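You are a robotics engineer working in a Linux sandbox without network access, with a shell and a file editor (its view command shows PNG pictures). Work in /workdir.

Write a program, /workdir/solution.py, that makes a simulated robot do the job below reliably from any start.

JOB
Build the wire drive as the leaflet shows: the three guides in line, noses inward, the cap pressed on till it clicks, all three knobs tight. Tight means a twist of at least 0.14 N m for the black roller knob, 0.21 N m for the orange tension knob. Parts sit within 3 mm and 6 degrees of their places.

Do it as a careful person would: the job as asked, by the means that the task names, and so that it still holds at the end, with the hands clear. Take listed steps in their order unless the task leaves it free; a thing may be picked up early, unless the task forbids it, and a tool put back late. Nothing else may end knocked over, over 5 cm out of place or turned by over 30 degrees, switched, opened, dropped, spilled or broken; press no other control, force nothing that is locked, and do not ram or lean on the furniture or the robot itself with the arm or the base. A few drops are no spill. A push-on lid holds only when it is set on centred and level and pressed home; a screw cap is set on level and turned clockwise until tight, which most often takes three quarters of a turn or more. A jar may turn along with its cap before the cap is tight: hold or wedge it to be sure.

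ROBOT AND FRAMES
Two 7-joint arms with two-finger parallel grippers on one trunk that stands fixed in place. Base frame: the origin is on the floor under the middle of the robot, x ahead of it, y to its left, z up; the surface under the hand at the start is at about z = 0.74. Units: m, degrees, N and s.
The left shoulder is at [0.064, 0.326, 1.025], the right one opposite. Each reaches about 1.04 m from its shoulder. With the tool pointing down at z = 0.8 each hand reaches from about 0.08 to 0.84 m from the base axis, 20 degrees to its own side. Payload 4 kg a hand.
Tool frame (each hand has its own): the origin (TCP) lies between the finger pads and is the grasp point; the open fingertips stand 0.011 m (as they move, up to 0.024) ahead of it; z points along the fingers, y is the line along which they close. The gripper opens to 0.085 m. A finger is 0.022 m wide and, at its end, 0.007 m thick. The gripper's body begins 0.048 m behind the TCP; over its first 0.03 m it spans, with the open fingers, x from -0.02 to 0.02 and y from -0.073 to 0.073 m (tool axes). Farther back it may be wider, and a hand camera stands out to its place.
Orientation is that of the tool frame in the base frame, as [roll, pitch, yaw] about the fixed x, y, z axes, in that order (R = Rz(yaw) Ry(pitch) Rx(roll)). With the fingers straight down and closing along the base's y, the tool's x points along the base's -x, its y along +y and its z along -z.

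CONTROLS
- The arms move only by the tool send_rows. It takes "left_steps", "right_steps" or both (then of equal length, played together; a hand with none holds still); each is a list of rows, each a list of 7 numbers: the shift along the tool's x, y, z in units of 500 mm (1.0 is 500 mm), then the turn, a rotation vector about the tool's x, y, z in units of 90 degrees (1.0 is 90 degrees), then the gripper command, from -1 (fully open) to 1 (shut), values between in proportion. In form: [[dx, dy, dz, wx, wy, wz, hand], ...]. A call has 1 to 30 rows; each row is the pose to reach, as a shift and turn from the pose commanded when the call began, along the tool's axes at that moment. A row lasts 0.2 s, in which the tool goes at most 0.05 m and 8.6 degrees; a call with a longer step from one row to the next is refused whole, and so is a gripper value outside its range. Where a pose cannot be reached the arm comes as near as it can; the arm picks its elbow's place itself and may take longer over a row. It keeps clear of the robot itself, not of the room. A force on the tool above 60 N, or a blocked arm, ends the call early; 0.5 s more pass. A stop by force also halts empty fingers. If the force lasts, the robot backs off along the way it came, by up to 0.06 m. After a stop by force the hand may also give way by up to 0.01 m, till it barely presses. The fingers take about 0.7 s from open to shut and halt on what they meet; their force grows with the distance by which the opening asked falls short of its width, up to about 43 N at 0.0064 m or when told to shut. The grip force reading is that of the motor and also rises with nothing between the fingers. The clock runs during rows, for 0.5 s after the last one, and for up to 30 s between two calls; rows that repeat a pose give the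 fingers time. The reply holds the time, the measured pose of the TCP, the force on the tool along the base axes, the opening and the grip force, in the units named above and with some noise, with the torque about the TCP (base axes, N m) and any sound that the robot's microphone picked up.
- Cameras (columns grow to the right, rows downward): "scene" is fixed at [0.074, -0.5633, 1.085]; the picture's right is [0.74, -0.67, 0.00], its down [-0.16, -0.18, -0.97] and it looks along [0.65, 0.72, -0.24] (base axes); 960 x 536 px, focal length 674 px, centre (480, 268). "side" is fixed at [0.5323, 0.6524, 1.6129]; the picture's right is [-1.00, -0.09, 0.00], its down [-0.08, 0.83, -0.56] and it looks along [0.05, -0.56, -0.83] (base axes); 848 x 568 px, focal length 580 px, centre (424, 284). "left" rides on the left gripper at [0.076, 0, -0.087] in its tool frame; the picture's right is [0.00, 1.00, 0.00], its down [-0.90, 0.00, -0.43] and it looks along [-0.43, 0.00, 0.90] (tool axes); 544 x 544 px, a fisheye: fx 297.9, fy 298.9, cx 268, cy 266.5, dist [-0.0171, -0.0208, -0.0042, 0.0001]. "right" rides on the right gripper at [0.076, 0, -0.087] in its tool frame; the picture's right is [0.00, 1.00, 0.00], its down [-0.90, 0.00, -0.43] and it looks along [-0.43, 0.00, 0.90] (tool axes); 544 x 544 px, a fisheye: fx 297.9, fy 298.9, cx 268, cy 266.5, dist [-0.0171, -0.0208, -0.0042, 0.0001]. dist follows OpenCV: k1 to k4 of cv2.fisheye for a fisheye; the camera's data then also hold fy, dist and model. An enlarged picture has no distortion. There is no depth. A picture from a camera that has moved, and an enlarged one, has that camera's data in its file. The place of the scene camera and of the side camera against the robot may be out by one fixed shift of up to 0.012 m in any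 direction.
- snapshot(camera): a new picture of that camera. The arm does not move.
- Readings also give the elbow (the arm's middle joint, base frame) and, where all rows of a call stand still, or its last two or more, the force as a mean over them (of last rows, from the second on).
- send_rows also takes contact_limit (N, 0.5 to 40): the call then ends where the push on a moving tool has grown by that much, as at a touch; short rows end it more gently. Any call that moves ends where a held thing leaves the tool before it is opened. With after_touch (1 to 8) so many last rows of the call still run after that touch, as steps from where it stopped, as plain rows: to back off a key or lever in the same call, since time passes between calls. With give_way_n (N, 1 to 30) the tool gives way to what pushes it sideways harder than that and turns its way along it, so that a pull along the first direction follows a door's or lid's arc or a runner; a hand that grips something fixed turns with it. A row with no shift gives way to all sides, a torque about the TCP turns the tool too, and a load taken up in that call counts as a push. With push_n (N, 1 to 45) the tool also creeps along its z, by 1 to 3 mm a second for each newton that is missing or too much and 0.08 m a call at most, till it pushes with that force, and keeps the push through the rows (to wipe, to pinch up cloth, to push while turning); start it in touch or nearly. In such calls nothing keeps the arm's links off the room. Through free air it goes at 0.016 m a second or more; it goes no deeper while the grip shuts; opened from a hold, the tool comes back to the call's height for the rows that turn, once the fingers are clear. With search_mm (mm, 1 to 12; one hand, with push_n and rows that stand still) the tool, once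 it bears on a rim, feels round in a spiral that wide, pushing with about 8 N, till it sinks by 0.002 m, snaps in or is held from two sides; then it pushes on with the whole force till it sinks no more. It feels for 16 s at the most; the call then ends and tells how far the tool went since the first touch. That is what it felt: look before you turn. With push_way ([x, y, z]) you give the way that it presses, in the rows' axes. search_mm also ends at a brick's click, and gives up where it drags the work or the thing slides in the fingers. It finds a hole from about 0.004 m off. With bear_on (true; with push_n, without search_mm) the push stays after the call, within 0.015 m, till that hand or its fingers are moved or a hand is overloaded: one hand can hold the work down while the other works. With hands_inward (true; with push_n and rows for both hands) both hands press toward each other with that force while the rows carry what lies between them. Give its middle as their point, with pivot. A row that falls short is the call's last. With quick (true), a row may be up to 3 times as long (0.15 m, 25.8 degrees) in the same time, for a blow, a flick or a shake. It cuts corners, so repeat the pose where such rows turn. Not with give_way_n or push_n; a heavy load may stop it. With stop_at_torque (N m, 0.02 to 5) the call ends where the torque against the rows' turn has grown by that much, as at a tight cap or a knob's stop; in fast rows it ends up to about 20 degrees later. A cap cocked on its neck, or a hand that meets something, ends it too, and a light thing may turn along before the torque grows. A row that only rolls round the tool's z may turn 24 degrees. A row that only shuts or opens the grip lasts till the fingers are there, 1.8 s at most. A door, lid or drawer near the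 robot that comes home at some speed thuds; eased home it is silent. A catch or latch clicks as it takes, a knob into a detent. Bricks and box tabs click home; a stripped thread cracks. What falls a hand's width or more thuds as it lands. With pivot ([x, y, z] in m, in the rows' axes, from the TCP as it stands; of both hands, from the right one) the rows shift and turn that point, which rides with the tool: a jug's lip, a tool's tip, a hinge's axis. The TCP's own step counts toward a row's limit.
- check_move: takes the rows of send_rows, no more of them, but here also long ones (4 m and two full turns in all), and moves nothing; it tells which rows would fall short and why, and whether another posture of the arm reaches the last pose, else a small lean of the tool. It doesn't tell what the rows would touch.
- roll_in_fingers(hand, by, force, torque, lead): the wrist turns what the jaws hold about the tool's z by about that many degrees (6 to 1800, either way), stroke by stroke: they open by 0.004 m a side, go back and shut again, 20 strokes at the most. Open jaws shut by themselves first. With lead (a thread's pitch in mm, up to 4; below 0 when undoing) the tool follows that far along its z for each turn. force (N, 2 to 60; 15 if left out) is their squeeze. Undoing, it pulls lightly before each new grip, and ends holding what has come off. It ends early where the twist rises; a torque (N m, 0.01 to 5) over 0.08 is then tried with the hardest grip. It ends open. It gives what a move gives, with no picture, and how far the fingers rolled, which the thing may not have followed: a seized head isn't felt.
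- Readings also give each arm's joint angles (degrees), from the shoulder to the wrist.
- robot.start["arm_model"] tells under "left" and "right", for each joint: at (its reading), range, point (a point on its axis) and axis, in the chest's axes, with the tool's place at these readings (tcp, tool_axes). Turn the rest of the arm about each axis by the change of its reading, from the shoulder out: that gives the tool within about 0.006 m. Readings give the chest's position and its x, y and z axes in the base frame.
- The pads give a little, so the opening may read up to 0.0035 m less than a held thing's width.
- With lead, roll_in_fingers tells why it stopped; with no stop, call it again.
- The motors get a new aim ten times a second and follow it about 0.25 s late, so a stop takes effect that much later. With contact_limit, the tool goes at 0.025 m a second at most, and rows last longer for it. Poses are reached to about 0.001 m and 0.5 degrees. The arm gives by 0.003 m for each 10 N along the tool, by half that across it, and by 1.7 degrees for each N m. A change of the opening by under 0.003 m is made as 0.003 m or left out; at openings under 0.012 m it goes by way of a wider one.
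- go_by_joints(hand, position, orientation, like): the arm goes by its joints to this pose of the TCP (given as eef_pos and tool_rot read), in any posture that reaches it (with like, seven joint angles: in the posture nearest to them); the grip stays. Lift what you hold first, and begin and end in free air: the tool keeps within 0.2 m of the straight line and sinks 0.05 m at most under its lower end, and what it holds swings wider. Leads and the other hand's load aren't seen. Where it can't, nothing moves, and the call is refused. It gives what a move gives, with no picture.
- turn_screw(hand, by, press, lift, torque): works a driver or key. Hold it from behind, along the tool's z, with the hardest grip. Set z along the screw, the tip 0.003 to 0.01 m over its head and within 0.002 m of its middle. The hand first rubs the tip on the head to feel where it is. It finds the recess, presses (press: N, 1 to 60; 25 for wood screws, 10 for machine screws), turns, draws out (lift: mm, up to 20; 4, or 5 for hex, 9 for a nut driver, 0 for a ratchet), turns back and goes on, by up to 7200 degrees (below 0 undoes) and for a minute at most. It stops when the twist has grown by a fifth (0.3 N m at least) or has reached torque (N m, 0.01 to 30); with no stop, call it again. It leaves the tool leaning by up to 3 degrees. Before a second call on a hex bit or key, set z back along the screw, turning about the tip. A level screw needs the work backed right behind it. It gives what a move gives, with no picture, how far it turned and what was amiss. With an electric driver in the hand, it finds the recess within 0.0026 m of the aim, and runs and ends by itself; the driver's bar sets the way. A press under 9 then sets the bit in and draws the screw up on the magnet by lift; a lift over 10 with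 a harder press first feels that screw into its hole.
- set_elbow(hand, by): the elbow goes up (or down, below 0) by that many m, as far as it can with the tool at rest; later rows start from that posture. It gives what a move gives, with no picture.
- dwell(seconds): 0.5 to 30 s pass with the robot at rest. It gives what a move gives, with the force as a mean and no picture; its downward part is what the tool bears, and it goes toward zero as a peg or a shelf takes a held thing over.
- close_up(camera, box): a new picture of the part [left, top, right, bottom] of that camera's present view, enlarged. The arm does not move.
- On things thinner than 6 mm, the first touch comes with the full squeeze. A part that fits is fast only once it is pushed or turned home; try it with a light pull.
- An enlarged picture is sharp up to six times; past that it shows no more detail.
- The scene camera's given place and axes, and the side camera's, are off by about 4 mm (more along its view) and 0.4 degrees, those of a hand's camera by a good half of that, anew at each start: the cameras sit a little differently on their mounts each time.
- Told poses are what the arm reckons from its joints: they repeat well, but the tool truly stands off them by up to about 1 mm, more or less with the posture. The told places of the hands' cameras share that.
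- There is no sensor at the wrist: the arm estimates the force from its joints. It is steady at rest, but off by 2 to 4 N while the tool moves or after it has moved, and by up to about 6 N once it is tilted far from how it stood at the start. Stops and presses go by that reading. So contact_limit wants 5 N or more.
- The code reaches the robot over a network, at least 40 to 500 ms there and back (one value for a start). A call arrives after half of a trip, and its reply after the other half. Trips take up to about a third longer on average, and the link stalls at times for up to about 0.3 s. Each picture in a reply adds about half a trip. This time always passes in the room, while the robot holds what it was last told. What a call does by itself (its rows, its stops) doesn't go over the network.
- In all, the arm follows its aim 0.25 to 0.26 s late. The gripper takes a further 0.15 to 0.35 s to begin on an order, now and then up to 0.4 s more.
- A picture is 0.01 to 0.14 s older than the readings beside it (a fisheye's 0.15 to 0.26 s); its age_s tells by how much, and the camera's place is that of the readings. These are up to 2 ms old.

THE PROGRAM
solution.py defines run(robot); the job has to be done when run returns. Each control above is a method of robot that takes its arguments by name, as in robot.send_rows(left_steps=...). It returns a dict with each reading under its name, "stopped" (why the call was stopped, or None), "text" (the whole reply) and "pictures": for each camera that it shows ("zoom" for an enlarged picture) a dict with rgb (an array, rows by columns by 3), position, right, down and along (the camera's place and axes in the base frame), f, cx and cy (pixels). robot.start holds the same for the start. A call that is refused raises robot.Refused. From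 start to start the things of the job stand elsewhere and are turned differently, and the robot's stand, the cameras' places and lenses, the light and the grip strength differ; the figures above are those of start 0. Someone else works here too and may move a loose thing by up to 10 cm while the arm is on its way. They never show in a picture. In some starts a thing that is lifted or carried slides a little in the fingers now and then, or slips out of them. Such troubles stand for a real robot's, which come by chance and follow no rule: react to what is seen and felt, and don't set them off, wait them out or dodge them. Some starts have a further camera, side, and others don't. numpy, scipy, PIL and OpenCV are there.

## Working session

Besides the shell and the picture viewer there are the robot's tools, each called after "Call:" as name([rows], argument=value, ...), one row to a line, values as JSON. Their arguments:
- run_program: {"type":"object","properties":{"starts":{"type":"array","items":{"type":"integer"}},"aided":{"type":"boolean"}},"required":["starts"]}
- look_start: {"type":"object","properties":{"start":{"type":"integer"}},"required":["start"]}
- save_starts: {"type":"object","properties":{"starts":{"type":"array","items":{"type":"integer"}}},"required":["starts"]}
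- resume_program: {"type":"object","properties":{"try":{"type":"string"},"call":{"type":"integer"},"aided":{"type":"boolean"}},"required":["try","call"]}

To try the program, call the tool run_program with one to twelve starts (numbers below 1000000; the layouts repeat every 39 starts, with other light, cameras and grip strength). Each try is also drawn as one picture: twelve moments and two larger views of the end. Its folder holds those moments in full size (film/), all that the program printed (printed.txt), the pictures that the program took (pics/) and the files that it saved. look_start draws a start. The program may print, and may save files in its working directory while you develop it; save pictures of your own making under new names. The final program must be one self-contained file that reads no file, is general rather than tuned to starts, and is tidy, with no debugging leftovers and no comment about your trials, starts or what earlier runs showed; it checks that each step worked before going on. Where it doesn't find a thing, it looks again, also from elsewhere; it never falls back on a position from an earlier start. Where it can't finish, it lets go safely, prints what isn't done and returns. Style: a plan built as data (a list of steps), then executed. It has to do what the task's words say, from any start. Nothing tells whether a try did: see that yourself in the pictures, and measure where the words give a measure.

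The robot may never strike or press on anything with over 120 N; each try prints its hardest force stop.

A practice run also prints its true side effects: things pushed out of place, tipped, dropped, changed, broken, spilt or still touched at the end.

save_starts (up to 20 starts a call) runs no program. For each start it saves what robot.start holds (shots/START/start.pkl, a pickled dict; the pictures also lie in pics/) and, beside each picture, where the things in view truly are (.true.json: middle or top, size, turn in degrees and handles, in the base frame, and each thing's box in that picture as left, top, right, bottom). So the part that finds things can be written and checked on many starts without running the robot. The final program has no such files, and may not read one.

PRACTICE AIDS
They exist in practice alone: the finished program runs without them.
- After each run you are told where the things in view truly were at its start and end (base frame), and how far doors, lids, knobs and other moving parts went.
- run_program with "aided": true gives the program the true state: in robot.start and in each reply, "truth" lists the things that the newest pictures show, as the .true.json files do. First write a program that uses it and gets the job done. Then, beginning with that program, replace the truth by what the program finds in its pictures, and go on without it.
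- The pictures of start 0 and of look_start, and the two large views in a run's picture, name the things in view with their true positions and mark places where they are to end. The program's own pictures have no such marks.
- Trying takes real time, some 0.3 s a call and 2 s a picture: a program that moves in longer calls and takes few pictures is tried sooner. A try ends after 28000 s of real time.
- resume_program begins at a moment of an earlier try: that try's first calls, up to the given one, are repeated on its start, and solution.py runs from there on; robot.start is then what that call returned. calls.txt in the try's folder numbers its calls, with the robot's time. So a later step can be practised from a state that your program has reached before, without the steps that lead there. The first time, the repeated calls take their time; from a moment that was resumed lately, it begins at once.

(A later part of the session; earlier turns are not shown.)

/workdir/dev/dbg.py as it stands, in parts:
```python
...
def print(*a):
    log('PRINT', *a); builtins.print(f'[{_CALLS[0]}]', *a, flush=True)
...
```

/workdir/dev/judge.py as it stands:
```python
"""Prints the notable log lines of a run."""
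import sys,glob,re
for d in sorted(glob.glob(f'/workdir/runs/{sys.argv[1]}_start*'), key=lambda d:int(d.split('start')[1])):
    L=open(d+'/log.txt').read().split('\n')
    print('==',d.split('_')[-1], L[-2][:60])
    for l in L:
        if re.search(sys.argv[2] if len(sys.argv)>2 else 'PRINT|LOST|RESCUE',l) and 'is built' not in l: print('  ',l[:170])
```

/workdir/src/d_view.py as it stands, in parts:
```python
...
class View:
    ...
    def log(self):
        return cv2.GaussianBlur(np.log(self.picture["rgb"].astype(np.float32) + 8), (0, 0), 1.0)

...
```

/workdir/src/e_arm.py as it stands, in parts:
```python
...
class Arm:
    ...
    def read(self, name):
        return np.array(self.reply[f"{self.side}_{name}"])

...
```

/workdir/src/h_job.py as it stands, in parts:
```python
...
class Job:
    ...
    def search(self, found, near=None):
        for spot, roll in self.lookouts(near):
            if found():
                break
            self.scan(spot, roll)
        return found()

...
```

Call:
run_program(starts=[20,27,59,66,98,105,52,62], aided=true)

```text
start 20: the program ran to its end; ended at 1891 s after 928 calls; force stops 0; side effects: none; picture: runs/046_start20/film.png
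truly, at the start (base frame, m): wire drive base middle [0.701, 0.114, 0.798], turned 90.0 degrees; brass pinion middle [0.587, 0.2, 0.745], turned -179.0 degrees; white centre guide middle [0.777, 0.581, 0.755], turned 55.0 degrees; black drive gear middle [0.577, 0.322, 0.751], turned -178.0 degrees; grooved feed roller middle [0.502, 0.296, 0.746], turned -126.0 degrees; geared pressure roller middle [0.715, -0.204, 0.751], turned 138.0 degrees; black drive gear middle [0.733, 0.291, 0.751], turned 113.0 degrees; grooved feed roller middle [0.821, 0.29, 0.746], turned 22.0 degrees; geared pressure roller middle [0.728, -0.071, 0.751], turned -165.0 degrees; blue inlet guide middle [0.673, 0.308, 0.756], turned -12.0 degrees; brass outlet guide middle [0.624, -0.067, 0.756], turned -17.0 degrees; red pressure bridge middle [0.553, 0.028, 0.75], turned 56.0 degrees; yellow shaft cap middle [0.489, 0.492, 0.748], turned 140.0 degrees; black roller knob middle [0.806, 0.105, 0.751], turned 151.0 degrees; black roller knob middle [0.563, 0.39, 0.751], turned -174.0 degrees; orange tension knob middle [0.731, -0.142, 0.757], turned -27.0 degrees
truly, at the end (base frame, m): wire drive base middle [0.7, 0.114, 0.798], turned 90.0 degrees; brass pinion middle [0.739, 0.114, 0.823], turned 180.0 degrees; white centre guide middle [0.703, 0.114, 0.833], turned 89.0 degrees; black drive gear middle [0.723, 0.084, 0.829], turned 161.0 degrees; grooved feed roller middle [0.722, 0.083, 0.834], turned -81.0 degrees; geared pressure roller middle [0.684, 0.144, 0.829], turned -153.0 degrees; black drive gear middle [0.723, 0.144, 0.829], turned 98.0 degrees; grooved feed roller middle [0.723, 0.144, 0.834], turned 129.0 degrees; geared pressure roller middle [0.683, 0.084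, 0.829], turned -117.0 degrees; blue inlet guide middle [0.702, 0.051, 0.834], turned 90.0 degrees; brass outlet guide middle [0.704, 0.177, 0.834], turned -90.0 degrees; red pressure bridge middle [0.667, 0.115, 0.851], turned 89.0 degrees; yellow shaft cap middle [0.739, 0.113, 0.837], turned -10.0 degrees; black roller knob middle [0.723, 0.144, 0.852], turned -93.0 degrees; black roller knob middle [0.723, 0.084, 0.852], turned 83.0 degrees; orange tension knob middle [0.651, 0.114, 0.866], turned 147.0 degrees
[255] seat the black drive gear: the left hand was stopped in row 4 (left hand): the held thing left the tool; the commanded pose is now the measured one
[368] seat the grooved feed roller: the left hand was stopped in row 6 (left hand): the held thing left the tool; the commanded pose is now the measured one
[928] The wire drive is built.
real 1092 cpu 132 MB 193

start 27: the program ran to its end; ended at 1688 s after 950 calls; force stops 0; side effects: none; picture: runs/046_start27/film.png
truly, at the start (base frame, m): wire drive base middle [0.674, -0.038, 0.798], turned -109.0 degrees; brass pinion middle [0.832, 0.37, 0.745], turned -59.0 degrees; white centre guide middle [0.59, 0.298, 0.755], turned -81.0 degrees; black drive gear middle [0.658, 0.359, 0.751], turned 160.0 degrees; grooved feed roller middle [0.516, 0.339, 0.746], turned -108.0 degrees; geared pressure roller middle [0.469, -0.201, 0.751], turned -50.0 degrees; black drive gear middle [0.426, 0.239, 0.751], turned 114.0 degrees; grooved feed roller middle [0.581, 0.432, 0.746], turned -20.0 degrees; geared pressure roller middle [0.464, -0.061, 0.751], turned -71.0 degrees; blue inlet guide middle [0.572, 0.227, 0.756], turned 23.0 degrees; brass outlet guide middle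 [0.615, 0.152, 0.756], turned 74.0 degrees; red pressure bridge middle [0.469, 0.13, 0.75], turned -116.0 degrees; yellow shaft cap middle [0.686, 0.231, 0.748], turned 163.0 degrees; black roller knob middle [0.671, 0.275, 0.751], turned 78.0 degrees; black roller knob middle [0.511, 0.47, 0.751], turned 74.0 degrees; orange tension knob middle [0.769, -0.201, 0.757], turned -71.0 degrees
truly, at the end (base frame, m): wire drive base middle [0.675, -0.037, 0.798], turned -109.0 degrees; brass pinion middle [0.638, -0.025, 0.823], turned -119.0 degrees; white centre guide middle [0.672, -0.037, 0.833], turned -108.0 degrees; black drive gear middle [0.644, -0.058, 0.829], turned 142.0 degrees; grooved feed roller middle [0.644, -0.058, 0.834], turned -158.0 degrees; geared pressure roller middle [0.682, -0.071, 0.829], turned -64.0 degrees; black drive gear middle [0.663, -0.002, 0.829], turned 35.0 degrees; grooved feed roller middle [0.663, -0.003, 0.834], turned -59.0 degrees; geared pressure roller middle [0.701, -0.015, 0.829], turned -37.0 degrees; blue inlet guide middle [0.692, 0.022, 0.834], turned -109.0 degrees; brass outlet guide middle [0.652, -0.095, 0.834], turned 71.0 degrees; red pressure bridge middle [0.707, -0.049, 0.851], turned -109.0 degrees; yellow shaft cap middle [0.638, -0.025, 0.836], turned 134.0 degrees; black roller knob middle [0.644, -0.059, 0.852], turned -153.0 degrees; black roller knob middle [0.663, -0.002, 0.852], turned 27.0 degrees; orange tension knob middle [0.721, -0.054, 0.866], turned -93.0 degrees
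[150] seat the white centre guide: it is not in line
[235] seat the black drive gear: the fingers did not close on it as they should
[269] seat the black drive gear: the right hand was stopped in row 1 (right hand): the held thing left the tool; the commanded pose is now the measured one
[405] seat the grooved feed roller: the left hand was stopped in row 4 (left hand): the held thing left the tool; the commanded pose is now the measured one
[950] The wire drive is built.
real 1058 cpu 113 MB 205

start 59: the program ran to its end; ended at 1663 s after 850 calls; force stops 0; side effects: none; picture: runs/046_start59/film.png
truly, at the start (base frame, m): wire drive base middle [0.701, 0.114, 0.798], turned 90.0 degrees; brass pinion middle [0.587, 0.2, 0.745], turned -179.0 degrees; white centre guide middle [0.777, 0.581, 0.755], turned 55.0 degrees; black drive gear middle [0.577, 0.322, 0.751], turned -178.0 degrees; grooved feed roller middle [0.502, 0.296, 0.746], turned -126.0 degrees; geared pressure roller middle [0.715, -0.204, 0.751], turned 138.0 degrees; black drive gear middle [0.733, 0.291, 0.751], turned 113.0 degrees; grooved feed roller middle [0.821, 0.29, 0.746], turned 22.0 degrees; geared pressure roller middle [0.728, -0.071, 0.751], turned -165.0 degrees; blue inlet guide middle [0.673, 0.308, 0.756], turned -12.0 degrees; brass outlet guide middle [0.624, -0.067, 0.756], turned -17.0 degrees; red pressure bridge middle [0.553, 0.028, 0.75], turned 56.0 degrees; yellow shaft cap middle [0.489, 0.492, 0.748], turned 140.0 degrees; black roller knob middle [0.806, 0.105, 0.751], turned 151.0 degrees; black roller knob middle [0.563, 0.39, 0.751], turned -174.0 degrees; orange tension knob middle [0.731, -0.142, 0.757], turned -27.0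 degrees
truly, at the end (base frame, m): wire drive base middle [0.7, 0.114, 0.798], turned 90.0 degrees; brass pinion middle [0.739, 0.114, 0.823], turned -168.0 degrees; white centre guide middle [0.703, 0.114, 0.833], turned 88.0 degrees; black drive gear middle [0.723, 0.144, 0.829], turned 162.0 degrees; grooved feed roller middle [0.723, 0.084, 0.834], turned -85.0 degrees; geared pressure roller middle [0.683, 0.145, 0.829], turned -153.0 degrees; black drive gear middle [0.723, 0.084, 0.829], turned 35.0 degrees; grooved feed roller middle [0.724, 0.144, 0.834], turned 61.0 degrees; geared pressure roller middle [0.683, 0.084, 0.829], turned -99.0 degrees; blue inlet guide middle [0.702, 0.051, 0.834], turned 89.0 degrees; brass outlet guide middle [0.704, 0.177, 0.834], turned -91.0 degrees; red pressure bridge middle [0.667, 0.115, 0.851], turned 89.0 degrees; yellow shaft cap middle [0.739, 0.114, 0.837], turned -10.0 degrees; black roller knob middle [0.723, 0.084, 0.852], turned -132.0 degrees; black roller knob middle [0.723, 0.144, 0.852], turned -179.0 degrees; orange tension knob middle [0.651, 0.114, 0.866], turned 148.0 degrees
[850] The wire drive is built.
real 1003 cpu 113 MB 199

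start 66: the program ran to its end; ended at 1415 s after 739 calls; force stops 0; side effects: none; picture: runs/046_start66/film.png
truly, at the start (base frame, m): wire drive base middle [0.674, -0.037, 0.798], turned -109.0 degrees; brass pinion middle [0.832, 0.371, 0.745], turned -59.0 degrees; white centre guide middle [0.589, 0.298, 0.755], turned -81.0 degrees; black drive gear middle [0.658, 0.359, 0.751], turned 160.0 degrees; grooved feed roller middle [0.516, 0.339, 0.746], turned -108.0 degrees; geared pressure roller middle [0.469, -0.201, 0.751], turned -50.0 degrees; black drive gear middle [0.426, 0.24, 0.751], turned 114.0 degrees; grooved feed roller middle [0.581, 0.433, 0.746], turned -20.0 degrees; geared pressure roller middle [0.464, -0.061, 0.751], turned -71.0 degrees; blue inlet guide middle [0.572, 0.227, 0.756], turned 23.0 degrees; brass outlet guide middle [0.614, 0.153, 0.756], turned 74.0 degrees; red pressure bridge middle [0.469, 0.13, 0.75], turned -116.0 degrees; yellow shaft cap middle [0.686, 0.231, 0.748], turned 163.0 degrees; black roller knob middle [0.67, 0.276, 0.751], turned 78.0 degrees; black roller knob middle [0.511, 0.47, 0.751], turned 74.0 degrees; orange tension knob middle [0.769, -0.2, 0.757], turned -71.0 degrees
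truly, at the end (base frame, m): wire drive base middle [0.675, -0.037, 0.798], turned -109.0 degrees; brass pinion middle [0.639, -0.025, 0.823], turned -122.0 degrees; white centre guide middle [0.673, -0.037, 0.833], turned -108.0 degrees; black drive gear middle [0.663, -0.002, 0.829], turned 107.0 degrees; grooved feed roller middle [0.645, -0.059, 0.834], turned -177.0 degrees; geared pressure roller middle [0.682, -0.072, 0.829], turned -64.0 degrees; black drive gear middle [0.644, -0.058, 0.829], turned 153.0 degrees; grooved feed roller middle [0.664, -0.002, 0.834], turned -50.0 degrees; geared pressure roller middle [0.701, -0.015, 0.829], turned -37.0 degrees; blue inlet guide middle [0.693, 0.023, 0.834], turned -109.0 degrees; brass outlet guide middle [0.652, -0.096, 0.834], turned 70.0 degrees; red pressure bridge middle [0.707, -0.048, 0.851], turned -109.0 degrees; yellow shaft cap middle [0.638, -0.025, 0.836], turned 143.0 degrees; black roller knob middle [0.644, -0.058, 0.852], turned -154.0 degrees; black roller knob middle [0.663, -0.002, 0.852], turned -153.0 degrees; orange tension knob middle [0.722, -0.053, 0.866], turned -90.0 degrees
[739] The wire drive is built.
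real 896 cpu 73 MB 193

start 98: the program ran to its end; ended at 1712 s after 876 calls; force stops 0; side effects: none; picture: runs/046_start98/film.png
truly, at the start (base frame, m): wire drive base middle [0.701, 0.114, 0.798], turned 90.0 degrees; brass pinion middle [0.587, 0.2, 0.745], turned -179.0 degrees; white centre guide middle [0.777, 0.581, 0.755], turned 55.0 degrees; black drive gear middle [0.577, 0.322, 0.751], turned -178.0 degrees; grooved feed roller middle [0.502, 0.296, 0.746], turned -126.0 degrees; geared pressure roller middle [0.715, -0.204, 0.751], turned 138.0 degrees; black drive gear middle [0.733, 0.291, 0.751], turned 113.0 degrees; grooved feed roller middle [0.821, 0.29, 0.746], turned 22.0 degrees; geared pressure roller middle [0.728, -0.071, 0.751], turned -165.0 degrees; blue inlet guide middle [0.673, 0.308, 0.756], turned -12.0 degrees; brass outlet guide middle [0.624, -0.067, 0.756], turned -17.0 degrees; red pressure bridge middle [0.553, 0.028, 0.75], turned 56.0 degrees; yellow shaft cap middle [0.489, 0.492, 0.748], turned 140.0 degrees; black roller knob middle [0.806, 0.105, 0.751], turned 151.0 degrees; black roller knob middle [0.563, 0.39, 0.751], turned -174.0 degrees; orange tension knob middle [0.731, -0.142, 0.757], turned -27.0 degrees
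truly, at the end (base frame, m): wire drive base middle [0.701, 0.114, 0.798], turned 90.0 degrees; brass pinion middle [0.739, 0.113, 0.823], turned -168.0 degrees; white centre guide middle [0.703, 0.114, 0.833], turned 88.0 degrees; black drive gear middle [0.722, 0.083, 0.829], turned -154.0 degrees; grooved feed roller middle [0.722, 0.083, 0.834], turned -87.0 degrees; geared pressure roller middle [0.684, 0.144, 0.829], turned -153.0 degrees; black drive gear middle [0.723, 0.143, 0.829], turned 99.0 degrees; grooved feed roller middle [0.723, 0.143, 0.834], turned 138.0 degrees; geared pressure roller middle [0.683, 0.084, 0.829], turned -108.0 degrees; blue inlet guide middle [0.703, 0.051, 0.834], turned 90.0 degrees; brass outlet guide middle [0.704, 0.177, 0.834], turned -90.0 degrees; red pressure bridge middle [0.666, 0.115, 0.851], turned 89.0 degrees; yellow shaft cap middle [0.739, 0.113, 0.836], turned -8.0 degrees; black roller knob middle [0.723, 0.084, 0.852], turned 45.0 degrees; black roller knob middle [0.723, 0.144, 0.852], turned -45.0 degrees; orange tension knob middle [0.651, 0.114, 0.866], turned 147.0 degrees
[258] seat the black drive gear: it does not stand as it seemed to
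[876] The wire drive is built.
real 1031 cpu 131 MB 208

start 105: the program ran to its end; ended at 1657 s after 794 calls; force stops 0; side effects: none; picture: runs/046_start105/film.png
truly, at the start (base frame, m): wire drive base middle [0.674, -0.037, 0.798], turned -109.0 degrees; brass pinion middle [0.832, 0.371, 0.745], turned -59.0 degrees; white centre guide middle [0.589, 0.298, 0.755], turned -81.0 degrees; black drive gear middle [0.658, 0.359, 0.751], turned 160.0 degrees; grooved feed roller middle [0.516, 0.339, 0.746], turned -108.0 degrees; geared pressure roller middle [0.469, -0.201, 0.751], turned -50.0 degrees; black drive gear middle [0.426, 0.24, 0.751], turned 114.0 degrees; grooved feed roller middle [0.581, 0.433, 0.746], turned -20.0 degrees; geared pressure roller middle [0.464, -0.061, 0.751], turned -71.0 degrees; blue inlet guide middle [0.572, 0.227, 0.756], turned 23.0 degrees; brass outlet guide middle [0.614, 0.153, 0.756], turned 74.0 degrees; red pressure bridge middle [0.469, 0.13, 0.75], turned -116.0 degrees; yellow shaft cap middle [0.686, 0.231, 0.748], turned 163.0 degrees; black roller knob middle [0.67, 0.276, 0.751], turned 78.0 degrees; black roller knob middle [0.511, 0.47, 0.751], turned 74.0 degrees; orange tension knob middle [0.769, -0.2, 0.757], turned -71.0 degrees
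truly, at the end (base frame, m): wire drive base middle [0.675, -0.037, 0.798], turned -109.0 degrees; brass pinion middle [0.638, -0.025, 0.823], turned -122.0 degrees; white centre guide middle [0.672, -0.037, 0.833], turned -112.0 degrees; black drive gear middle [0.663, -0.002, 0.829], turned 107.0 degrees; grooved feed roller middle [0.644, -0.059, 0.834], turned -176.0 degrees; geared pressure roller middle [0.682, -0.072, 0.829], turned -64.0 degrees; black drive gear middle [0.643, -0.059, 0.829], turned 152.0 degrees; grooved feed roller middle [0.663, -0.002, 0.834], turned -48.0 degrees; geared pressure roller middle [0.701, -0.014, 0.829], turned -46.0 degrees; blue inlet guide middle [0.693, 0.022, 0.834], turned -108.0 degrees; brass outlet guide middle [0.652, -0.096, 0.834], turned 71.0 degrees; red pressure bridge middle [0.707, -0.049, 0.851], turned -109.0 degrees; yellow shaft cap middle [0.638, -0.025, 0.837], turned 145.0 degrees; black roller knob middle [0.644, -0.058, 0.852], turned -153.0 degrees; black roller knob middle [0.663, -0.002, 0.852], turned -153.0 degrees; orange tension knob middle [0.721, -0.053, 0.866], turned -95.0 degrees
[92] seat the brass pinion: it does not stand as it seemed to
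[794] The wire drive is built.
real 960 cpu 80 MB 197

start 52: the program ran to its end; ended at 1639 s after 851 calls; force stops 0; side effects: none; picture: runs/046_start52/film.png
truly, at the start (base frame, m): wire drive base middle [0.677, -0.164, 0.798], turned 85.0 degrees; brass pinion middle [0.664, 0.328, 0.745], turned 161.0 degrees; white centre guide middle [0.628, -0.03, 0.755], turned -140.0 degrees; black drive gear middle [0.632, 0.495, 0.751], turned 67.0 degrees; grooved feed roller middle [0.782, 0.19, 0.746], turned 139.0 degrees; geared pressure roller middle [0.788, -0.16, 0.751], turned 90.0 degrees; black drive gear middle [0.741, 0.42, 0.751], turned 110.0 degrees; grooved feed roller middle [0.713, 0.121, 0.746], turned 80.0 degrees; geared pressure roller middle [0.608, -0.387, 0.751], turned -114.0 degrees; blue inlet guide middle [0.71, 0.015, 0.756], turned -162.0 degrees; brass outlet guide middle [0.494, 0.159, 0.756], turned -28.0 degrees; red pressure bridge middle [0.509, 0.024, 0.75], turned 140.0 degrees; yellow shaft cap middle [0.678, 0.394, 0.748], turned -141.0 degrees; black roller knob middle [0.538, 0.108, 0.751], turned 25.0 degrees; black roller knob middle [0.731, 0.272, 0.751], turned 88.0 degrees; orange tension knob middle [0.518, -0.081, 0.757], turned 97.0 degrees
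truly, at the end (base frame, m): wire drive base middle [0.676, -0.164, 0.798], turned 85.0 degrees; brass pinion middle [0.714, -0.167, 0.823], turned -95.0 degrees; white centre guide middle [0.679, -0.164, 0.833], turned -97.0 degrees; black drive gear middle [0.696, -0.196, 0.829], turned 76.0 degrees; grooved feed roller middle [0.701, -0.136, 0.834], turned -54.0 degrees; geared pressure roller middle [0.656, -0.192, 0.829], turned 103.0 degrees; black drive gear middle [0.701, -0.137, 0.829], turned 49.0 degrees; grooved feed roller middle [0.696, -0.196, 0.834], turned -35.0 degrees; geared pressure roller middle [0.661, -0.133, 0.829], turned -113.0 degrees; blue inlet guide middle [0.673, -0.226, 0.834], turned 84.0 degrees; brass outlet guide middle [0.684, -0.103, 0.834], turned -95.0 degrees; red pressure bridge middle [0.642, -0.161, 0.851], turned 85.0 degrees; yellow shaft cap middle [0.714, -0.167, 0.837], turned 133.0 degrees; black roller knob middle [0.696, -0.196, 0.852], turned -158.0 degrees; black roller knob middle [0.701, -0.136, 0.852], turned 179.0 degrees; orange tension knob middle [0.627, -0.16, 0.866], turned -78.0 degrees
[851] The wire drive is built.
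real 946 cpu 93 MB 191

start 62: the program ran to its end; ended at 1642 s after 826 calls; force stops 0; side effects: none; picture: runs/046_start62/film.png
truly, at the start (base frame, m): wire drive base middle [0.727, 0.168, 0.798], turned -91.0 degrees; brass pinion middle [0.842, 0.138, 0.745], turned -176.0 degrees; white centre guide middle [0.823, 0.299, 0.755], turned 30.0 degrees; black drive gear middle [0.623, 0.314, 0.751], turned -37.0 degrees; grooved feed roller middle [0.766, 0.335, 0.746], turned -107.0 degrees; geared pressure roller middle [0.787, 0.019, 0.751], turned 150.0 degrees; black drive gear middle [0.54, 0.268, 0.751], turned -149.0 degrees; grooved feed roller middle [0.659, 0.476, 0.746], turned 161.0 degrees; geared pressure roller middle [0.635, -0.08, 0.751], turned 102.0 degrees; blue inlet guide middle [0.554, -0.174, 0.756], turned -2.0 degrees; brass outlet guide middle [0.533, -0.237, 0.756], turned 28.0 degrees; red pressure bridge middle [0.578, 0.168, 0.75], turned 136.0 degrees; yellow shaft cap middle [0.751, 0.479, 0.748], turned -78.0 degrees; black roller knob middle [0.562, 0.389, 0.751], turned 13.0 degrees; black roller knob middle [0.549, 0.444, 0.751], turned 64.0 degrees; orange tension knob middle [0.681, -0.158, 0.757], turned 106.0 degrees
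truly, at the end (base frame, m): wire drive base middle [0.728, 0.168, 0.798], turned -91.0 degrees; brass pinion middle [0.689, 0.169, 0.823], turned -143.0 degrees; white centre guide middle [0.725, 0.168, 0.833], turned -93.0 degrees; black drive gear middle [0.706, 0.198, 0.829], turned -50.0 degrees; grooved feed roller middle [0.704, 0.138, 0.834], turned -158.0 degrees; geared pressure roller middle [0.745, 0.137, 0.829], turned -163.0 degrees; black drive gear middle [0.704, 0.138, 0.829], turned -172.0 degrees; grooved feed roller middle [0.706, 0.198, 0.834], turned 129.0 degrees; geared pressure roller middle [0.745, 0.197, 0.829], turned -172.0 degrees; blue inlet guide middle [0.726, 0.23, 0.834], turned -90.0 degrees; brass outlet guide middle [0.724, 0.105, 0.834], turned 88.0 degrees; red pressure bridge middle [0.761, 0.167, 0.851], turned -91.0 degrees; yellow shaft cap middle [0.689, 0.169, 0.836], turned -99.0 degrees; black roller knob middle [0.704, 0.138, 0.852], turned 134.0 degrees; black roller knob middle [0.706, 0.198, 0.852], turned -136.0 degrees; orange tension knob middle [0.777, 0.167, 0.866], turned 100.0 degrees
[826] The wire drive is built.
real 997 cpu 88 MB 188
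```

```bash
cd /workdir; python3 dev/judge.py 046 'PRINT|LOST|RESCUE|FETCH|holds_fast' | cut -c1-190; echo; grep -ah "  stroke" runs/046_*/log.txt | awk '{print $NF}' | sort -n | head -8 | xargs; grep -a "base sight_base" runs/046_*/log.txt | sed 's/\[ /[/' | awk '$5<0.55' | cut -c1-150 | head -30
```

```text
== start20 [928 1891s] PRINT The wire drive is built.
   [98 173s] FETCH black roller knob [803.45 102.86]
   [108 197s] RESCUE black roller knob 8 2.97 left Grip(heading=22.5, width=25.5, low=12, high=23, x=0.0, y=0.0, axial=False) 15 slants 15.0 15.0 [-17.9   71.31   0.    33.7
   [255 447s] LOST black drive gear [732.3 291.6 777. ] 6 base [703.71 114.32]
   [255 447s] PRINT seat the black drive gear: the left hand was stopped in row 4 (left hand): the held thing left the tool; the commanded pose is now the measured one
   [368 613s] LOST grooved feed roller [819.8 288.8 766.5] 6 base [703.56 114.1 ]
   [368 613s] PRINT seat the grooved feed roller: the left hand was stopped in row 6 (left hand): the held thing left the tool; the commanded pose is now the measured one
   [466 772s]   holds_fast False
   [494 844s]   holds_fast False
   [511 876s]   holds_fast False
   [529 909s]   holds_fast False
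   [574 1027s]   holds_fast False
   [593 1070s]   holds_fast False
   [608 1098s]   holds_fast True
   [671 1344s]   holds_fast True
   [702 1389s] FETCH geared pressure roller [ 712.1  -204.69]
   [841 1587s] FETCH orange tension knob [ 727.48 -142.32]
   [920 1877s]   holds_fast True
== start27 [950 1688s] PRINT The wire drive is built.
   [150 218s] PRINT seat the white centre guide: it is not in line
   [235 321s] PRINT seat the black drive gear: the fingers did not close on it as they should
   [269 378s] LOST black drive gear [425.7 238.7 916.5] 13 base [672.1  -36.56]
   [269 378s] PRINT seat the black drive gear: the right hand was stopped in row 1 (right hand): the held thing left the tool; the commanded pose is now the measured one
   [405 558s] LOST grooved feed roller [516.6 338.4 765.3] 6 base [671.98 -37.21]
   [405 558s] PRINT seat the grooved feed roller: the left hand was stopped in row 4 (left hand): the held thing left the tool; the commanded pose is now the measured one
   [514 851s]   holds_fast True
   [579 1094s]   holds_fast True
   [842 1466s]   holds_fast False
   [910 1620s]   holds_fast False
   [924 1651s]   holds_fast False
   [941 1675s]   holds_fast True
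== start52 [851 1639s] PRINT The wire drive is built.
   [107 169s] FETCH geared pressure roller [ 785.57 -160.93]
   [130 210s] FETCH brass pinion [660.46 326.89]
   [183 288s] FETCH white centre guide [625.7  -33.59]
   [230 348s] FETCH yellow shaft cap [674.22 393.08]
   [292 434s] FETCH black drive gear [627.91 493.67]
   [347 516s] FETCH black drive gear [737.59 418.84]
   [430 630s] FETCH grooved feed roller [779.25 188.62]
   [540 943s]   holds_fast True
   [541 944s] FETCH black roller knob [727.92 270.37]
   [634 1222s]   holds_fast True
   [843 1627s]   holds_fast True
== start59 [850 1662s] PRINT The wire drive is built.
   [100 163s] FETCH black roller knob [805.96 104.52]
   [112 187s] RESCUE black roller knob 8 2.76 left Grip(heading=22.5, width=25.5, low=12, high=23, x=0.0, y=0.0, axial=False) 12.5 slants 12.5 12.5 [-17.63  74.44   0.    25
   [412 643s]   holds_fast False
   [480 808s]   holds_fast False
   [495 845s]   holds_fast False
   [511 881s]   holds_fast False
   [527 905s]   holds_fast True
   [591 1145s]   holds_fast True
   [621 1183s] FETCH geared pressure roller [ 714.42 -204.55]
   [753 1361s] FETCH orange tension knob [ 729.95 -142.21]
   [841 1648s]   holds_fast True
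== start62 [826 1642s] PRINT The wire drive is built.
   [96 171s] FETCH brass pinion [845.91 138.73]
   [376 704s]   holds_fast True
   [436 943s]   holds_fast True
   [464 983s] FETCH geared pressure roller [790.48  19.28]
   [591 1163s] FETCH red pressure bridge [594.01 181.25]
   [729 1411s]   holds_fast False
   [803 1603s]   holds_fast False
   [818 1629s]   holds_fast True
== start66 [739 1415s] PRINT The wire drive is built.
   [360 644s]   holds_fast True
   [420 882s]   holds_fast True
   [712 1374s]   holds_fast False
   [730 1401s]   holds_fast True
== start98 [876 1712s] PRINT The wire drive is built.
   [98 163s] FETCH black roller knob [807.59 102.52]
   [108 183s] RESCUE black roller knob 8 2.9 left Grip(heading=22.5, width=25.5, low=12, high=23, x=0.0, y=0.0, axial=False) 12.5 slants 12.5 12.5 [-17.73  74.53   0.    25.
   [258 433s] PRINT seat the black drive gear: it does not stand as it seemed to
   [464 729s]   holds_fast False
   [533 909s]   holds_fast False
   [550 940s]   holds_fast True
   [606 1178s]   holds_fast True
   [639 1221s] FETCH geared pressure roller [ 716.01 -206.75]
   [784 1413s] FETCH orange tension knob [ 731.09 -144.74]
   [868 1699s]   holds_fast True
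== start105 [794 1657s] PRINT The wire drive is built.
   [92 167s] PRINT seat the brass pinion: it does not stand as it seemed to
   [112 206s] FETCH brass pinion [896.4  375.23]
   [404 790s]   holds_fast True
   [461 1037s]   holds_fast True
   [769 1614s]   holds_fast False
   [786 1642s]   holds_fast True

15.0 15.0 15.2 15.6 15.7 15.7 15.8 16.0
runs/046_start105/log.txt:[397 781s]   base sight_base 0.44 [-0.24 -0.34  0.   -0.   -0.   -0.22] v0397_base
runs/046_start105/log.txt:[431 832s]   base sight_base 0.52 [0.05 -0.06  0.    0.    0.   -0.  ] v0431_base
runs/046_start66/log.txt:[388 682s]   base sight_base 0.52 [-0.07  0.4   0.   -0.    0.    0.11] v0388_base
```

```bash
cd /workdir; grep -an "" runs/046_start27/log.txt | sed 's/array//g' | awk -F'[][]' '{split($2,a," "); if (a[1]>=125 && a[1]<=285) print}' | cut -c1-230 | grep -v "identify\|SCAN"
```

```text
55:[125 189s]   move {'contact_limit': 10} [ 0.46  0.86  2.82 -0.07  0.08 -0.11] [-1.1  1.9  4.8] 
56:[126 189s]   hold-fit [-0.01 -0.01  0.06  0.   -0.07 -0.82] depth -0.1 0.11 26.8 v0126_hold ('true', ([-2.12,  0.39, 23.03]), 2)
57:[126 189s]   hold-fit [-0.24 -0.05  1.12  1.03 -0.68 -3.07] depth -2.06 0.52 26.8 v0126_hold ('true', ([-2.12,  0.39, 23.03]), 2)
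58:[129 193s]   check_seat brass pinion 0.69 128 [0.08 0.05 0.   0.   0.   2.9 ] depth -3.62 v0129_check_seat
59:[129 193s] TAKE white centre guide [596.01 297.66] 3.96 left 10 Grip(heading=120, width=14, low=13, high=29, x=0.0, y=0.0, axial=False) rolls -63.57 -52.91
60:[132 198s]   take white centre guide 0.8 125 [-6.81 -0.75 -0.   -0.    0.    0.65] depth 0.61 v0132_take
61:[134 201s]   move {'contact_limit': 8} [ 0.07 -0.4  -0.34 -0.22 -0.05  0.21] [-0.3  1.1  2.3] 
62:[137 204s]   grasped 14.0 14
63:[138 204s]   take white centre guide 0.65 106 [-0.49  0.05 -0.    0.   -0.    9.46] depth 0.06 v0138_take
64:[138 204s]   gripped 14.0 29.8 [ 0.04  0.68  0.15  0.13 -0.01 -9.46] ('true', ([-2.11,  0.28, 23.7 ]), 0)
65:[142 210s]   base sight_base 0.66 [-0.21 -0.61 -0.   -0.    0.   -0.12] 
66:[143 210s]   hold-fit [-0.04 -0.15  0.16  0.08  0.29  0.94] depth 0.65 0.61 14.0 v0143_hold ('true', ([-2.54, -0.07, 23.32]), 0)
67:[143 210s]   hold-fit [-0.05 -0.2   0.17  0.21  0.31  0.84] depth 0.73 0.61 14.0 v0143_hold ('true', ([-2.54, -0.07, 23.32]), 0)
68:[146 214s]   move {'contact_limit': 10} [-0.18  0.45  1.82 -0.02  0.01  0.24] [0.1 3.1 4.9] 
69:[147 214s]   hold-fit [-0.03 -0.15 -0.03  0.01  0.09  0.15] depth 1.44 0.57 14.0 v0147_hold ('true', ([-2.32, -0.02, 23.76]), 0)
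70:[147 214s]   hold-fit [-0.06 -0.21  0.15  0.05  0.29  0.41] depth 1.53 0.61 14.0 v0147_hold ('true', ([-2.32, -0.02, 23.76]), 0)
71:[150 218s]   check_seat white centre guide 0.76 127 [-0.67 -0.39 -0.   -0.   -0.   -7.43] depth 1.1 v0150_check_seat
72:[150 218s] PRINT seat the white centre guide: it is not in line
73:[150 218s] FREE HAND [671.8 -35.5 915.5] 18.7 None
74:[151 220s] TAKE white centre guide [671.21 -37.8 ] 4.24 right 0 Grip(heading=90, width=14, low=23.5, high=29, x=0.0, y=0.0, axial=False) rolls -141.35 -133.92
75:[157 232s]   take white centre guide 0.83 123 [-0.1   1.12 -0.    0.    0.   -0.67] depth 1.62 v0157_take
76:[159 235s]   move {'contact_limit': 8} [-0.21 -0.43 -0.57 -0.08 -0.19 -0.14] [-0.2  0.9  1.9] 
77:[164 240s]   grasped 14.0 14
78:[165 240s]   take white centre guide 0.68 123 [ 0.21  0.46 -0.    0.    0.   -2.71] depth 0.54 v0165_take
79:[165 240s]   gripped 14.0 30.6 [ 0.42 -0.08  0.43  0.14 -0.11  2.71] ('true', ([-0.22, -1.23, 33.4 ]), 1)
80:[169 244s]   base sight_base 0.77 [-0.42  0.01 -0.   -0.   -0.   -0.49] 
81:[170 244s]   hold-fit [-0.02 -0.05 -0.41  0.02 -0.46  0.12] depth 0.81 0.7 14.0 v0170_hold ('true', ([ 0.16, -1.37, 32.39]), 1)
82:[170 244s]   hold-fit [-0.02 -0.03 -0.42 -0.04 -0.43  0.1 ] depth 0.76 0.7 14.0 v0170_hold ('true', ([ 0.16, -1.37, 32.39]), 1)
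83:[178 252s]   move {'contact_limit': 10} [ 0.16  0.75  1.9  -0.13  0.18 -0.16] [-3.   2.8  4.7] 
84:[179 252s]   hold-fit [-0.02 -0.03 -0.25 -0.02 -0.27  0.13] depth 0.81 0.68 14.0 v0179_hold ('true', ([-0.38, -0.58, 33.3 ]), 1)
85:[179 252s]   hold-fit [-0.02  0.01 -0.23 -0.12 -0.27  0.06] depth 0.9 0.68 14.0 v0179_hold ('true', ([-0.38, -0.58, 33.3 ]), 1)
86:[182 256s]   check_seat white centre guide 0.85 123 [-0.11  0.09 -0.    0.    0.    0.91] depth 1.75 v0182_check_seat
87:[182 256s] TAKE yellow shaft cap [691.96 230.79] 0.53 left 0 Grip(heading=0, width=18, low=4, high=14, x=0.0, y=0.0, axial=False) rolls -61.08 -67.22
88:[188 268s]   take yellow shaft cap 0.95 116 [-5.31  0.73  0.    0.    0.   -0.  ] depth -3.21 v0188_take
89:[190 271s]   move {'contact_limit': 8} [-0.25 -0.02 -0.71  0.09  0.35 -0.2 ] [-0.3  1.1  0.8] 
90:[196 277s]   grasped 17.6 18
91:[197 277s]   take yellow shaft cap 0.86 114 [ 0.17 -0.63  0.    0.    0.   -0.  ] depth 0.1 v0197_take
92:[197 277s]   gripped 17.6 29.9 [ 0.16  0.7  -0.61 -0.11  0.21  0.  ] ('true', ([ 0.78,  0.37, 19.5 ]), 0)
93:[204 284s]   base sight_base 0.74 [ 0.55  0.86  0.   -0.    0.    0.66] 
94:[205 284s]   hold-fit [-0.02 -0.04 -0.16 -0.05 -0.6  -0.01] depth 0.74 0.78 17.6 v0205_hold ('true', ([ 0.61,  0.21, 20.  ]), 0)
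95:[205 284s]   hold-fit [-0.02 -0.07 -0.16  0.09 -0.58 -0.01] depth 0.71 0.78 17.6 v0205_hold ('true', ([ 0.61,  0.21, 20.  ]), 0)
96:[212 291s]   move {'contact_limit': 10} [ 0.24 -0.28  1.52  0.05  0.19  0.09] [0.9 1.  2. ] 
97:[213 291s]   hold-fit [-0.01 -0.02 -0.12 -0.04 -0.43  0.  ] depth 0.47 0.79 17.6 v0213_hold ('true', ([ 0.11,  0.12, 19.8 ]), 0)
98:[213 291s]   hold-fit [-0.01 -0.02 -0.12 -0.04 -0.43  0.  ] depth 0.47 0.79 17.6 v0213_hold ('true', ([ 0.11,  0.12, 19.8 ]), 0)
99:[216 295s]   check_seat yellow shaft cap 0.88 116 [ 0.33 -1.01 -0.    0.    0.   -0.  ] depth 0.31 v0216_check_seat
100:[219 297s]   base sight_base 0.71 [ 0.1  -0.02  0.   -0.    0.    0.01] 
101:[219 297s] REACH yellow shaft cap left 0 0.0
102:[224 303s]   move {'contact_limit': 8} [ 0.4  -0.39  3.9   0.07 -0.32  0.09] [-0.7  2.3  7.4] 
103:[225 306s]   call send_rows heard snap None {} [639.2 -25.9 868. ] [ 27.3  61.6 -14.4  38.8  12.9  80.   61.6] [-7.1  7.  32.2]
104:[226 307s] TAKE black drive gear [664.37 358.6 ] 0.6 left 0 Grip(heading=0, width=22, low=12.5, high=21, x=0.0, y=0.0, axial=False) rolls -67.37 -70.35
105:[230 314s]   take black drive gear 0.48 343 [ 0.04  0.89  0.   -0.   -0.    0.47] depth -1.46 v0230_take
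106:[232 317s]   move {'contact_limit': 8} [ 0.49  0.3   0.74 -0.09  0.18 -0.01] [-0.1 -0.5  1.8] 
107:[235 321s] PRINT seat the black drive gear: the fingers did not close on it as they should
108:[235 321s] FREE HAND [664.4 359.2 776.1] 0.0 None
109:[237 326s] HUNT black drive gear [([664.37, 358.6 , 740.  ])]
112:[252 348s]   fallen? black drive gear [747.63 356.7  751.  ] 0.58 lean 0.43 [746.16 355.28 751.15] f0252_747_356 6 s
113:[252 348s] EXAMINED black drive gear 1 0.58 lean 0.43 [746.16 355.28 751.15] TRUE [(252, [746, 356, 751], 0)]
114:[252 348s] HUNTED black drive gear 0.0 [746.16 355.28 751.  ] TRUE [(252, [746, 356, 751], 0)]
115:[252 348s] TAKE black drive gear [433.03 239.68] 3.08 right -5 Grip(heading=0, width=22, low=12.5, high=21, x=0.0, y=0.0, axial=False) rolls -74.08 -124.79
116:[258 367s]   take black drive gear 0.61 343 [-7.71 -0.52 -0.   -0.   -0.    0.5 ] depth 0.44 v0258_take
117:[260 371s]   move {'contact_limit': 8} [-0.09 -0.56 -1.03 -0.14  0.48  0.45] [ 0.4 -0.6  0.1] 
118:[266 376s]   grasped 21.2 22
119:[267 376s]   take black drive gear 0.65 233 [-1.12  0.05  0.   -0.   -0.   -0.2 ] depth -0.88 v0267_take
120:[267 376s]   gripped 21.2 29.8 [ 0.47 -1.14  0.06  0.12  0.17  0.2 ] ('true', ([ 0.87, -0.92, 26.33]), 0)
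121:[269 378s] LOST black drive gear [425.7 238.7 916.5] 13 base [672.1  -36.56]
122:[269 378s]   call send_rows heard None stopped in row 1 (right hand): the held thing left the tool; the commanded pose is now the measured one {} [427.4 236.4 914.4] [ 53.7  61.1  -4.2  30.2  -1.3  90.1 -76.8] [0.  1.4 0.4]
123:[269 378s] PRINT seat the black drive gear: the right hand was stopped in row 1 (right hand): the held thing left the tool; the commanded pose is now the measured one
124:[269 378s] FREE HAND [427.4 236.4 914.4] 0.0 black drive gear
125:[270 380s]   move {'contact_limit': 15} [ 0.2   0.4   0.4   0.09 -0.04 -0.01] [0.1 1.5 0.2] 
126:[271 381s] HUNT black drive gear [([427.6, 236.8, 926.8]), ([433.03, 239.68, 740.  ])]
127:[278 392s] FELL [('black drive gear', ([746., 356., 751.]), 0), ('black drive gear', ([426., 240., 751.]), 0)]
```

View /workdir/runs/046_start27/v0230_take.jpg

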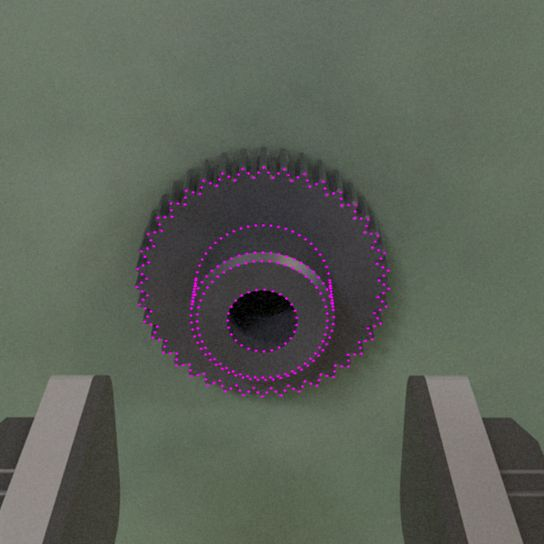

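```bash
cd /workdir; python3 - <<'EOF'
import glob,re,numpy as np
rows=[]
for f in glob.glob('runs/0[34][346]_*/log.txt'):
    L=open(f).read().split('\n')
    for i,l in enumerate(L):
        if ' TAKE ' in l:
            for m in L[i+1:i+4]:
                g=re.search(r'  take (.*?) ([-\d.]+) (\d+) \[(.*?)\]',m)
                if g:
                    v=[float(x) for x in g.group(4).split()]
                    rows.append((np.hypot(*v[:2]),float(g.group(2)),g.group(1),f.split('/')[1],m[:14])); break
print(len(rows)); d=np.array([r[0] for r in rows]); print(np.percentile(d,[50,90,99]))
for r in sorted(rows,reverse=True)[:14]: print(r)
print()
for r in sorted(rows,key=lambda r:r[1])[:24]: print(r)
EOF
```

```text
512
[2.04865461 4.53266511 7.67439482]
(np.float64(9.940165994589828), 0.01, 'black roller knob', '033_start287', '[353 812s]   t')
(np.float64(8.895645001909642), 0.61, 'black drive gear', '033_start286', '[486 896s]   t')
(np.float64(8.75666603222939), 0.01, 'grooved feed roller', '033_start328', '[244 371s]   t')
(np.float64(8.708088194316822), 0.02, 'black drive gear', '046_start98', '[258 433s]   t')
(np.float64(7.752477023506745), 0.69, 'geared pressure roller', '046_start27', '[583 1100s]   ')
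(np.float64(7.727515771578858), 0.61, 'black drive gear', '046_start27', '[258 367s]   t')
(np.float64(7.244597987466247), 0.91, 'black roller knob', '046_start27', '[450 623s]   t')
(np.float64(7.062188046207775), 0.69, 'geared pressure roller', '046_start27', '[614 1134s]   ')
(np.float64(7.014021670910349), 0.0, 'yellow shaft cap', '033_start321', '[156 290s]   t')
(np.float64(6.94449422204382), 0.91, 'orange tension knob', '046_start27', '[739 1280s]   ')
(np.float64(6.929884558923042), 0.87, 'red pressure bridge', '046_start27', '[708 1248s]   ')
(np.float64(6.903013834550819), 0.95, 'yellow shaft cap', '033_start286', '[365 706s]   t')
(np.float64(6.85117508169219), 0.8, 'white centre guide', '046_start27', '[132 198s]   t')
(np.float64(6.655298640932652), 0.88, 'brass outlet guide', '033_start287', '[505 1250s]   ')

(np.float64(6.2377720381559305), 0.0, 'brass pinion', '034_start313', '[99 185s]   ta')
(np.float64(7.014021670910349), 0.0, 'yellow shaft cap', '033_start321', '[156 290s]   t')
(np.float64(4.412572945572685), 0.01, 'brass pinion', '046_start105', '[92 167s]   ta')
(np.float64(3.893134983531909), 0.01, 'brass outlet guide', '033_start326', '[534 1036s]   ')
(np.float64(9.940165994589828), 0.01, 'black roller knob', '033_start287', '[353 812s]   t')
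(np.float64(5.055145893047993), 0.01, 'brass pinion', '033_start286', '[111 200s]   t')
(np.float64(5.856697021359394), 0.01, 'black roller knob', '033_start324', '[385 839s]   t')
(np.float64(8.75666603222939), 0.01, 'grooved feed roller', '033_start328', '[244 371s]   t')
(np.float64(8.708088194316822), 0.02, 'black drive gear', '046_start98', '[258 433s]   t')
(np.float64(0.32), 0.44, 'black drive gear', '046_start98', '[282 476s]   t')
(np.float64(3.9716621205737024), 0.46, 'black drive gear', '033_start315', '[223 362s]   t')
(np.float64(5.028120921378084), 0.48, 'black drive gear', '046_start62', '[211 330s]   t')
(np.float64(0.8908984229416954), 0.48, 'black drive gear', '046_start27', '[230 314s]   t')
(np.float64(0.674166151627327), 0.49, 'black drive gear', '046_start59', '[273 447s]   t')
(np.float64(0.40853396431630995), 0.51, 'black drive gear', '046_start27', '[338 480s]   t')
(np.float64(1.685496959356498), 0.51, 'black drive gear', '033_start326', '[242 359s]   t')
(np.float64(2.298978033822855), 0.52, 'black drive gear', '033_start312', '[188 316s]   t')
(np.float64(1.3213629327327145), 0.53, 'black drive gear', '034_start325', '[334 552s]   t')
(np.float64(4.063557554655772), 0.55, 'black drive gear', '046_start62', '[239 366s]   t')
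(np.float64(2.318469322635087), 0.56, 'black drive gear', '034_start316', '[209 306s]   t')
(np.float64(0.6168468205316454), 0.56, 'black drive gear', '033_start312', '[213 351s]   t')
(np.float64(0.33120990323358385), 0.57, 'black drive gear', '034_start317', '[198 314s]   t')
(np.float64(3.8995512562344916), 0.58, 'black drive gear', '034_start314', '[384 665s]   t')
(np.float64(1.3682470537150813), 0.58, 'black drive gear', '033_start331', '[215 333s]   t')
```

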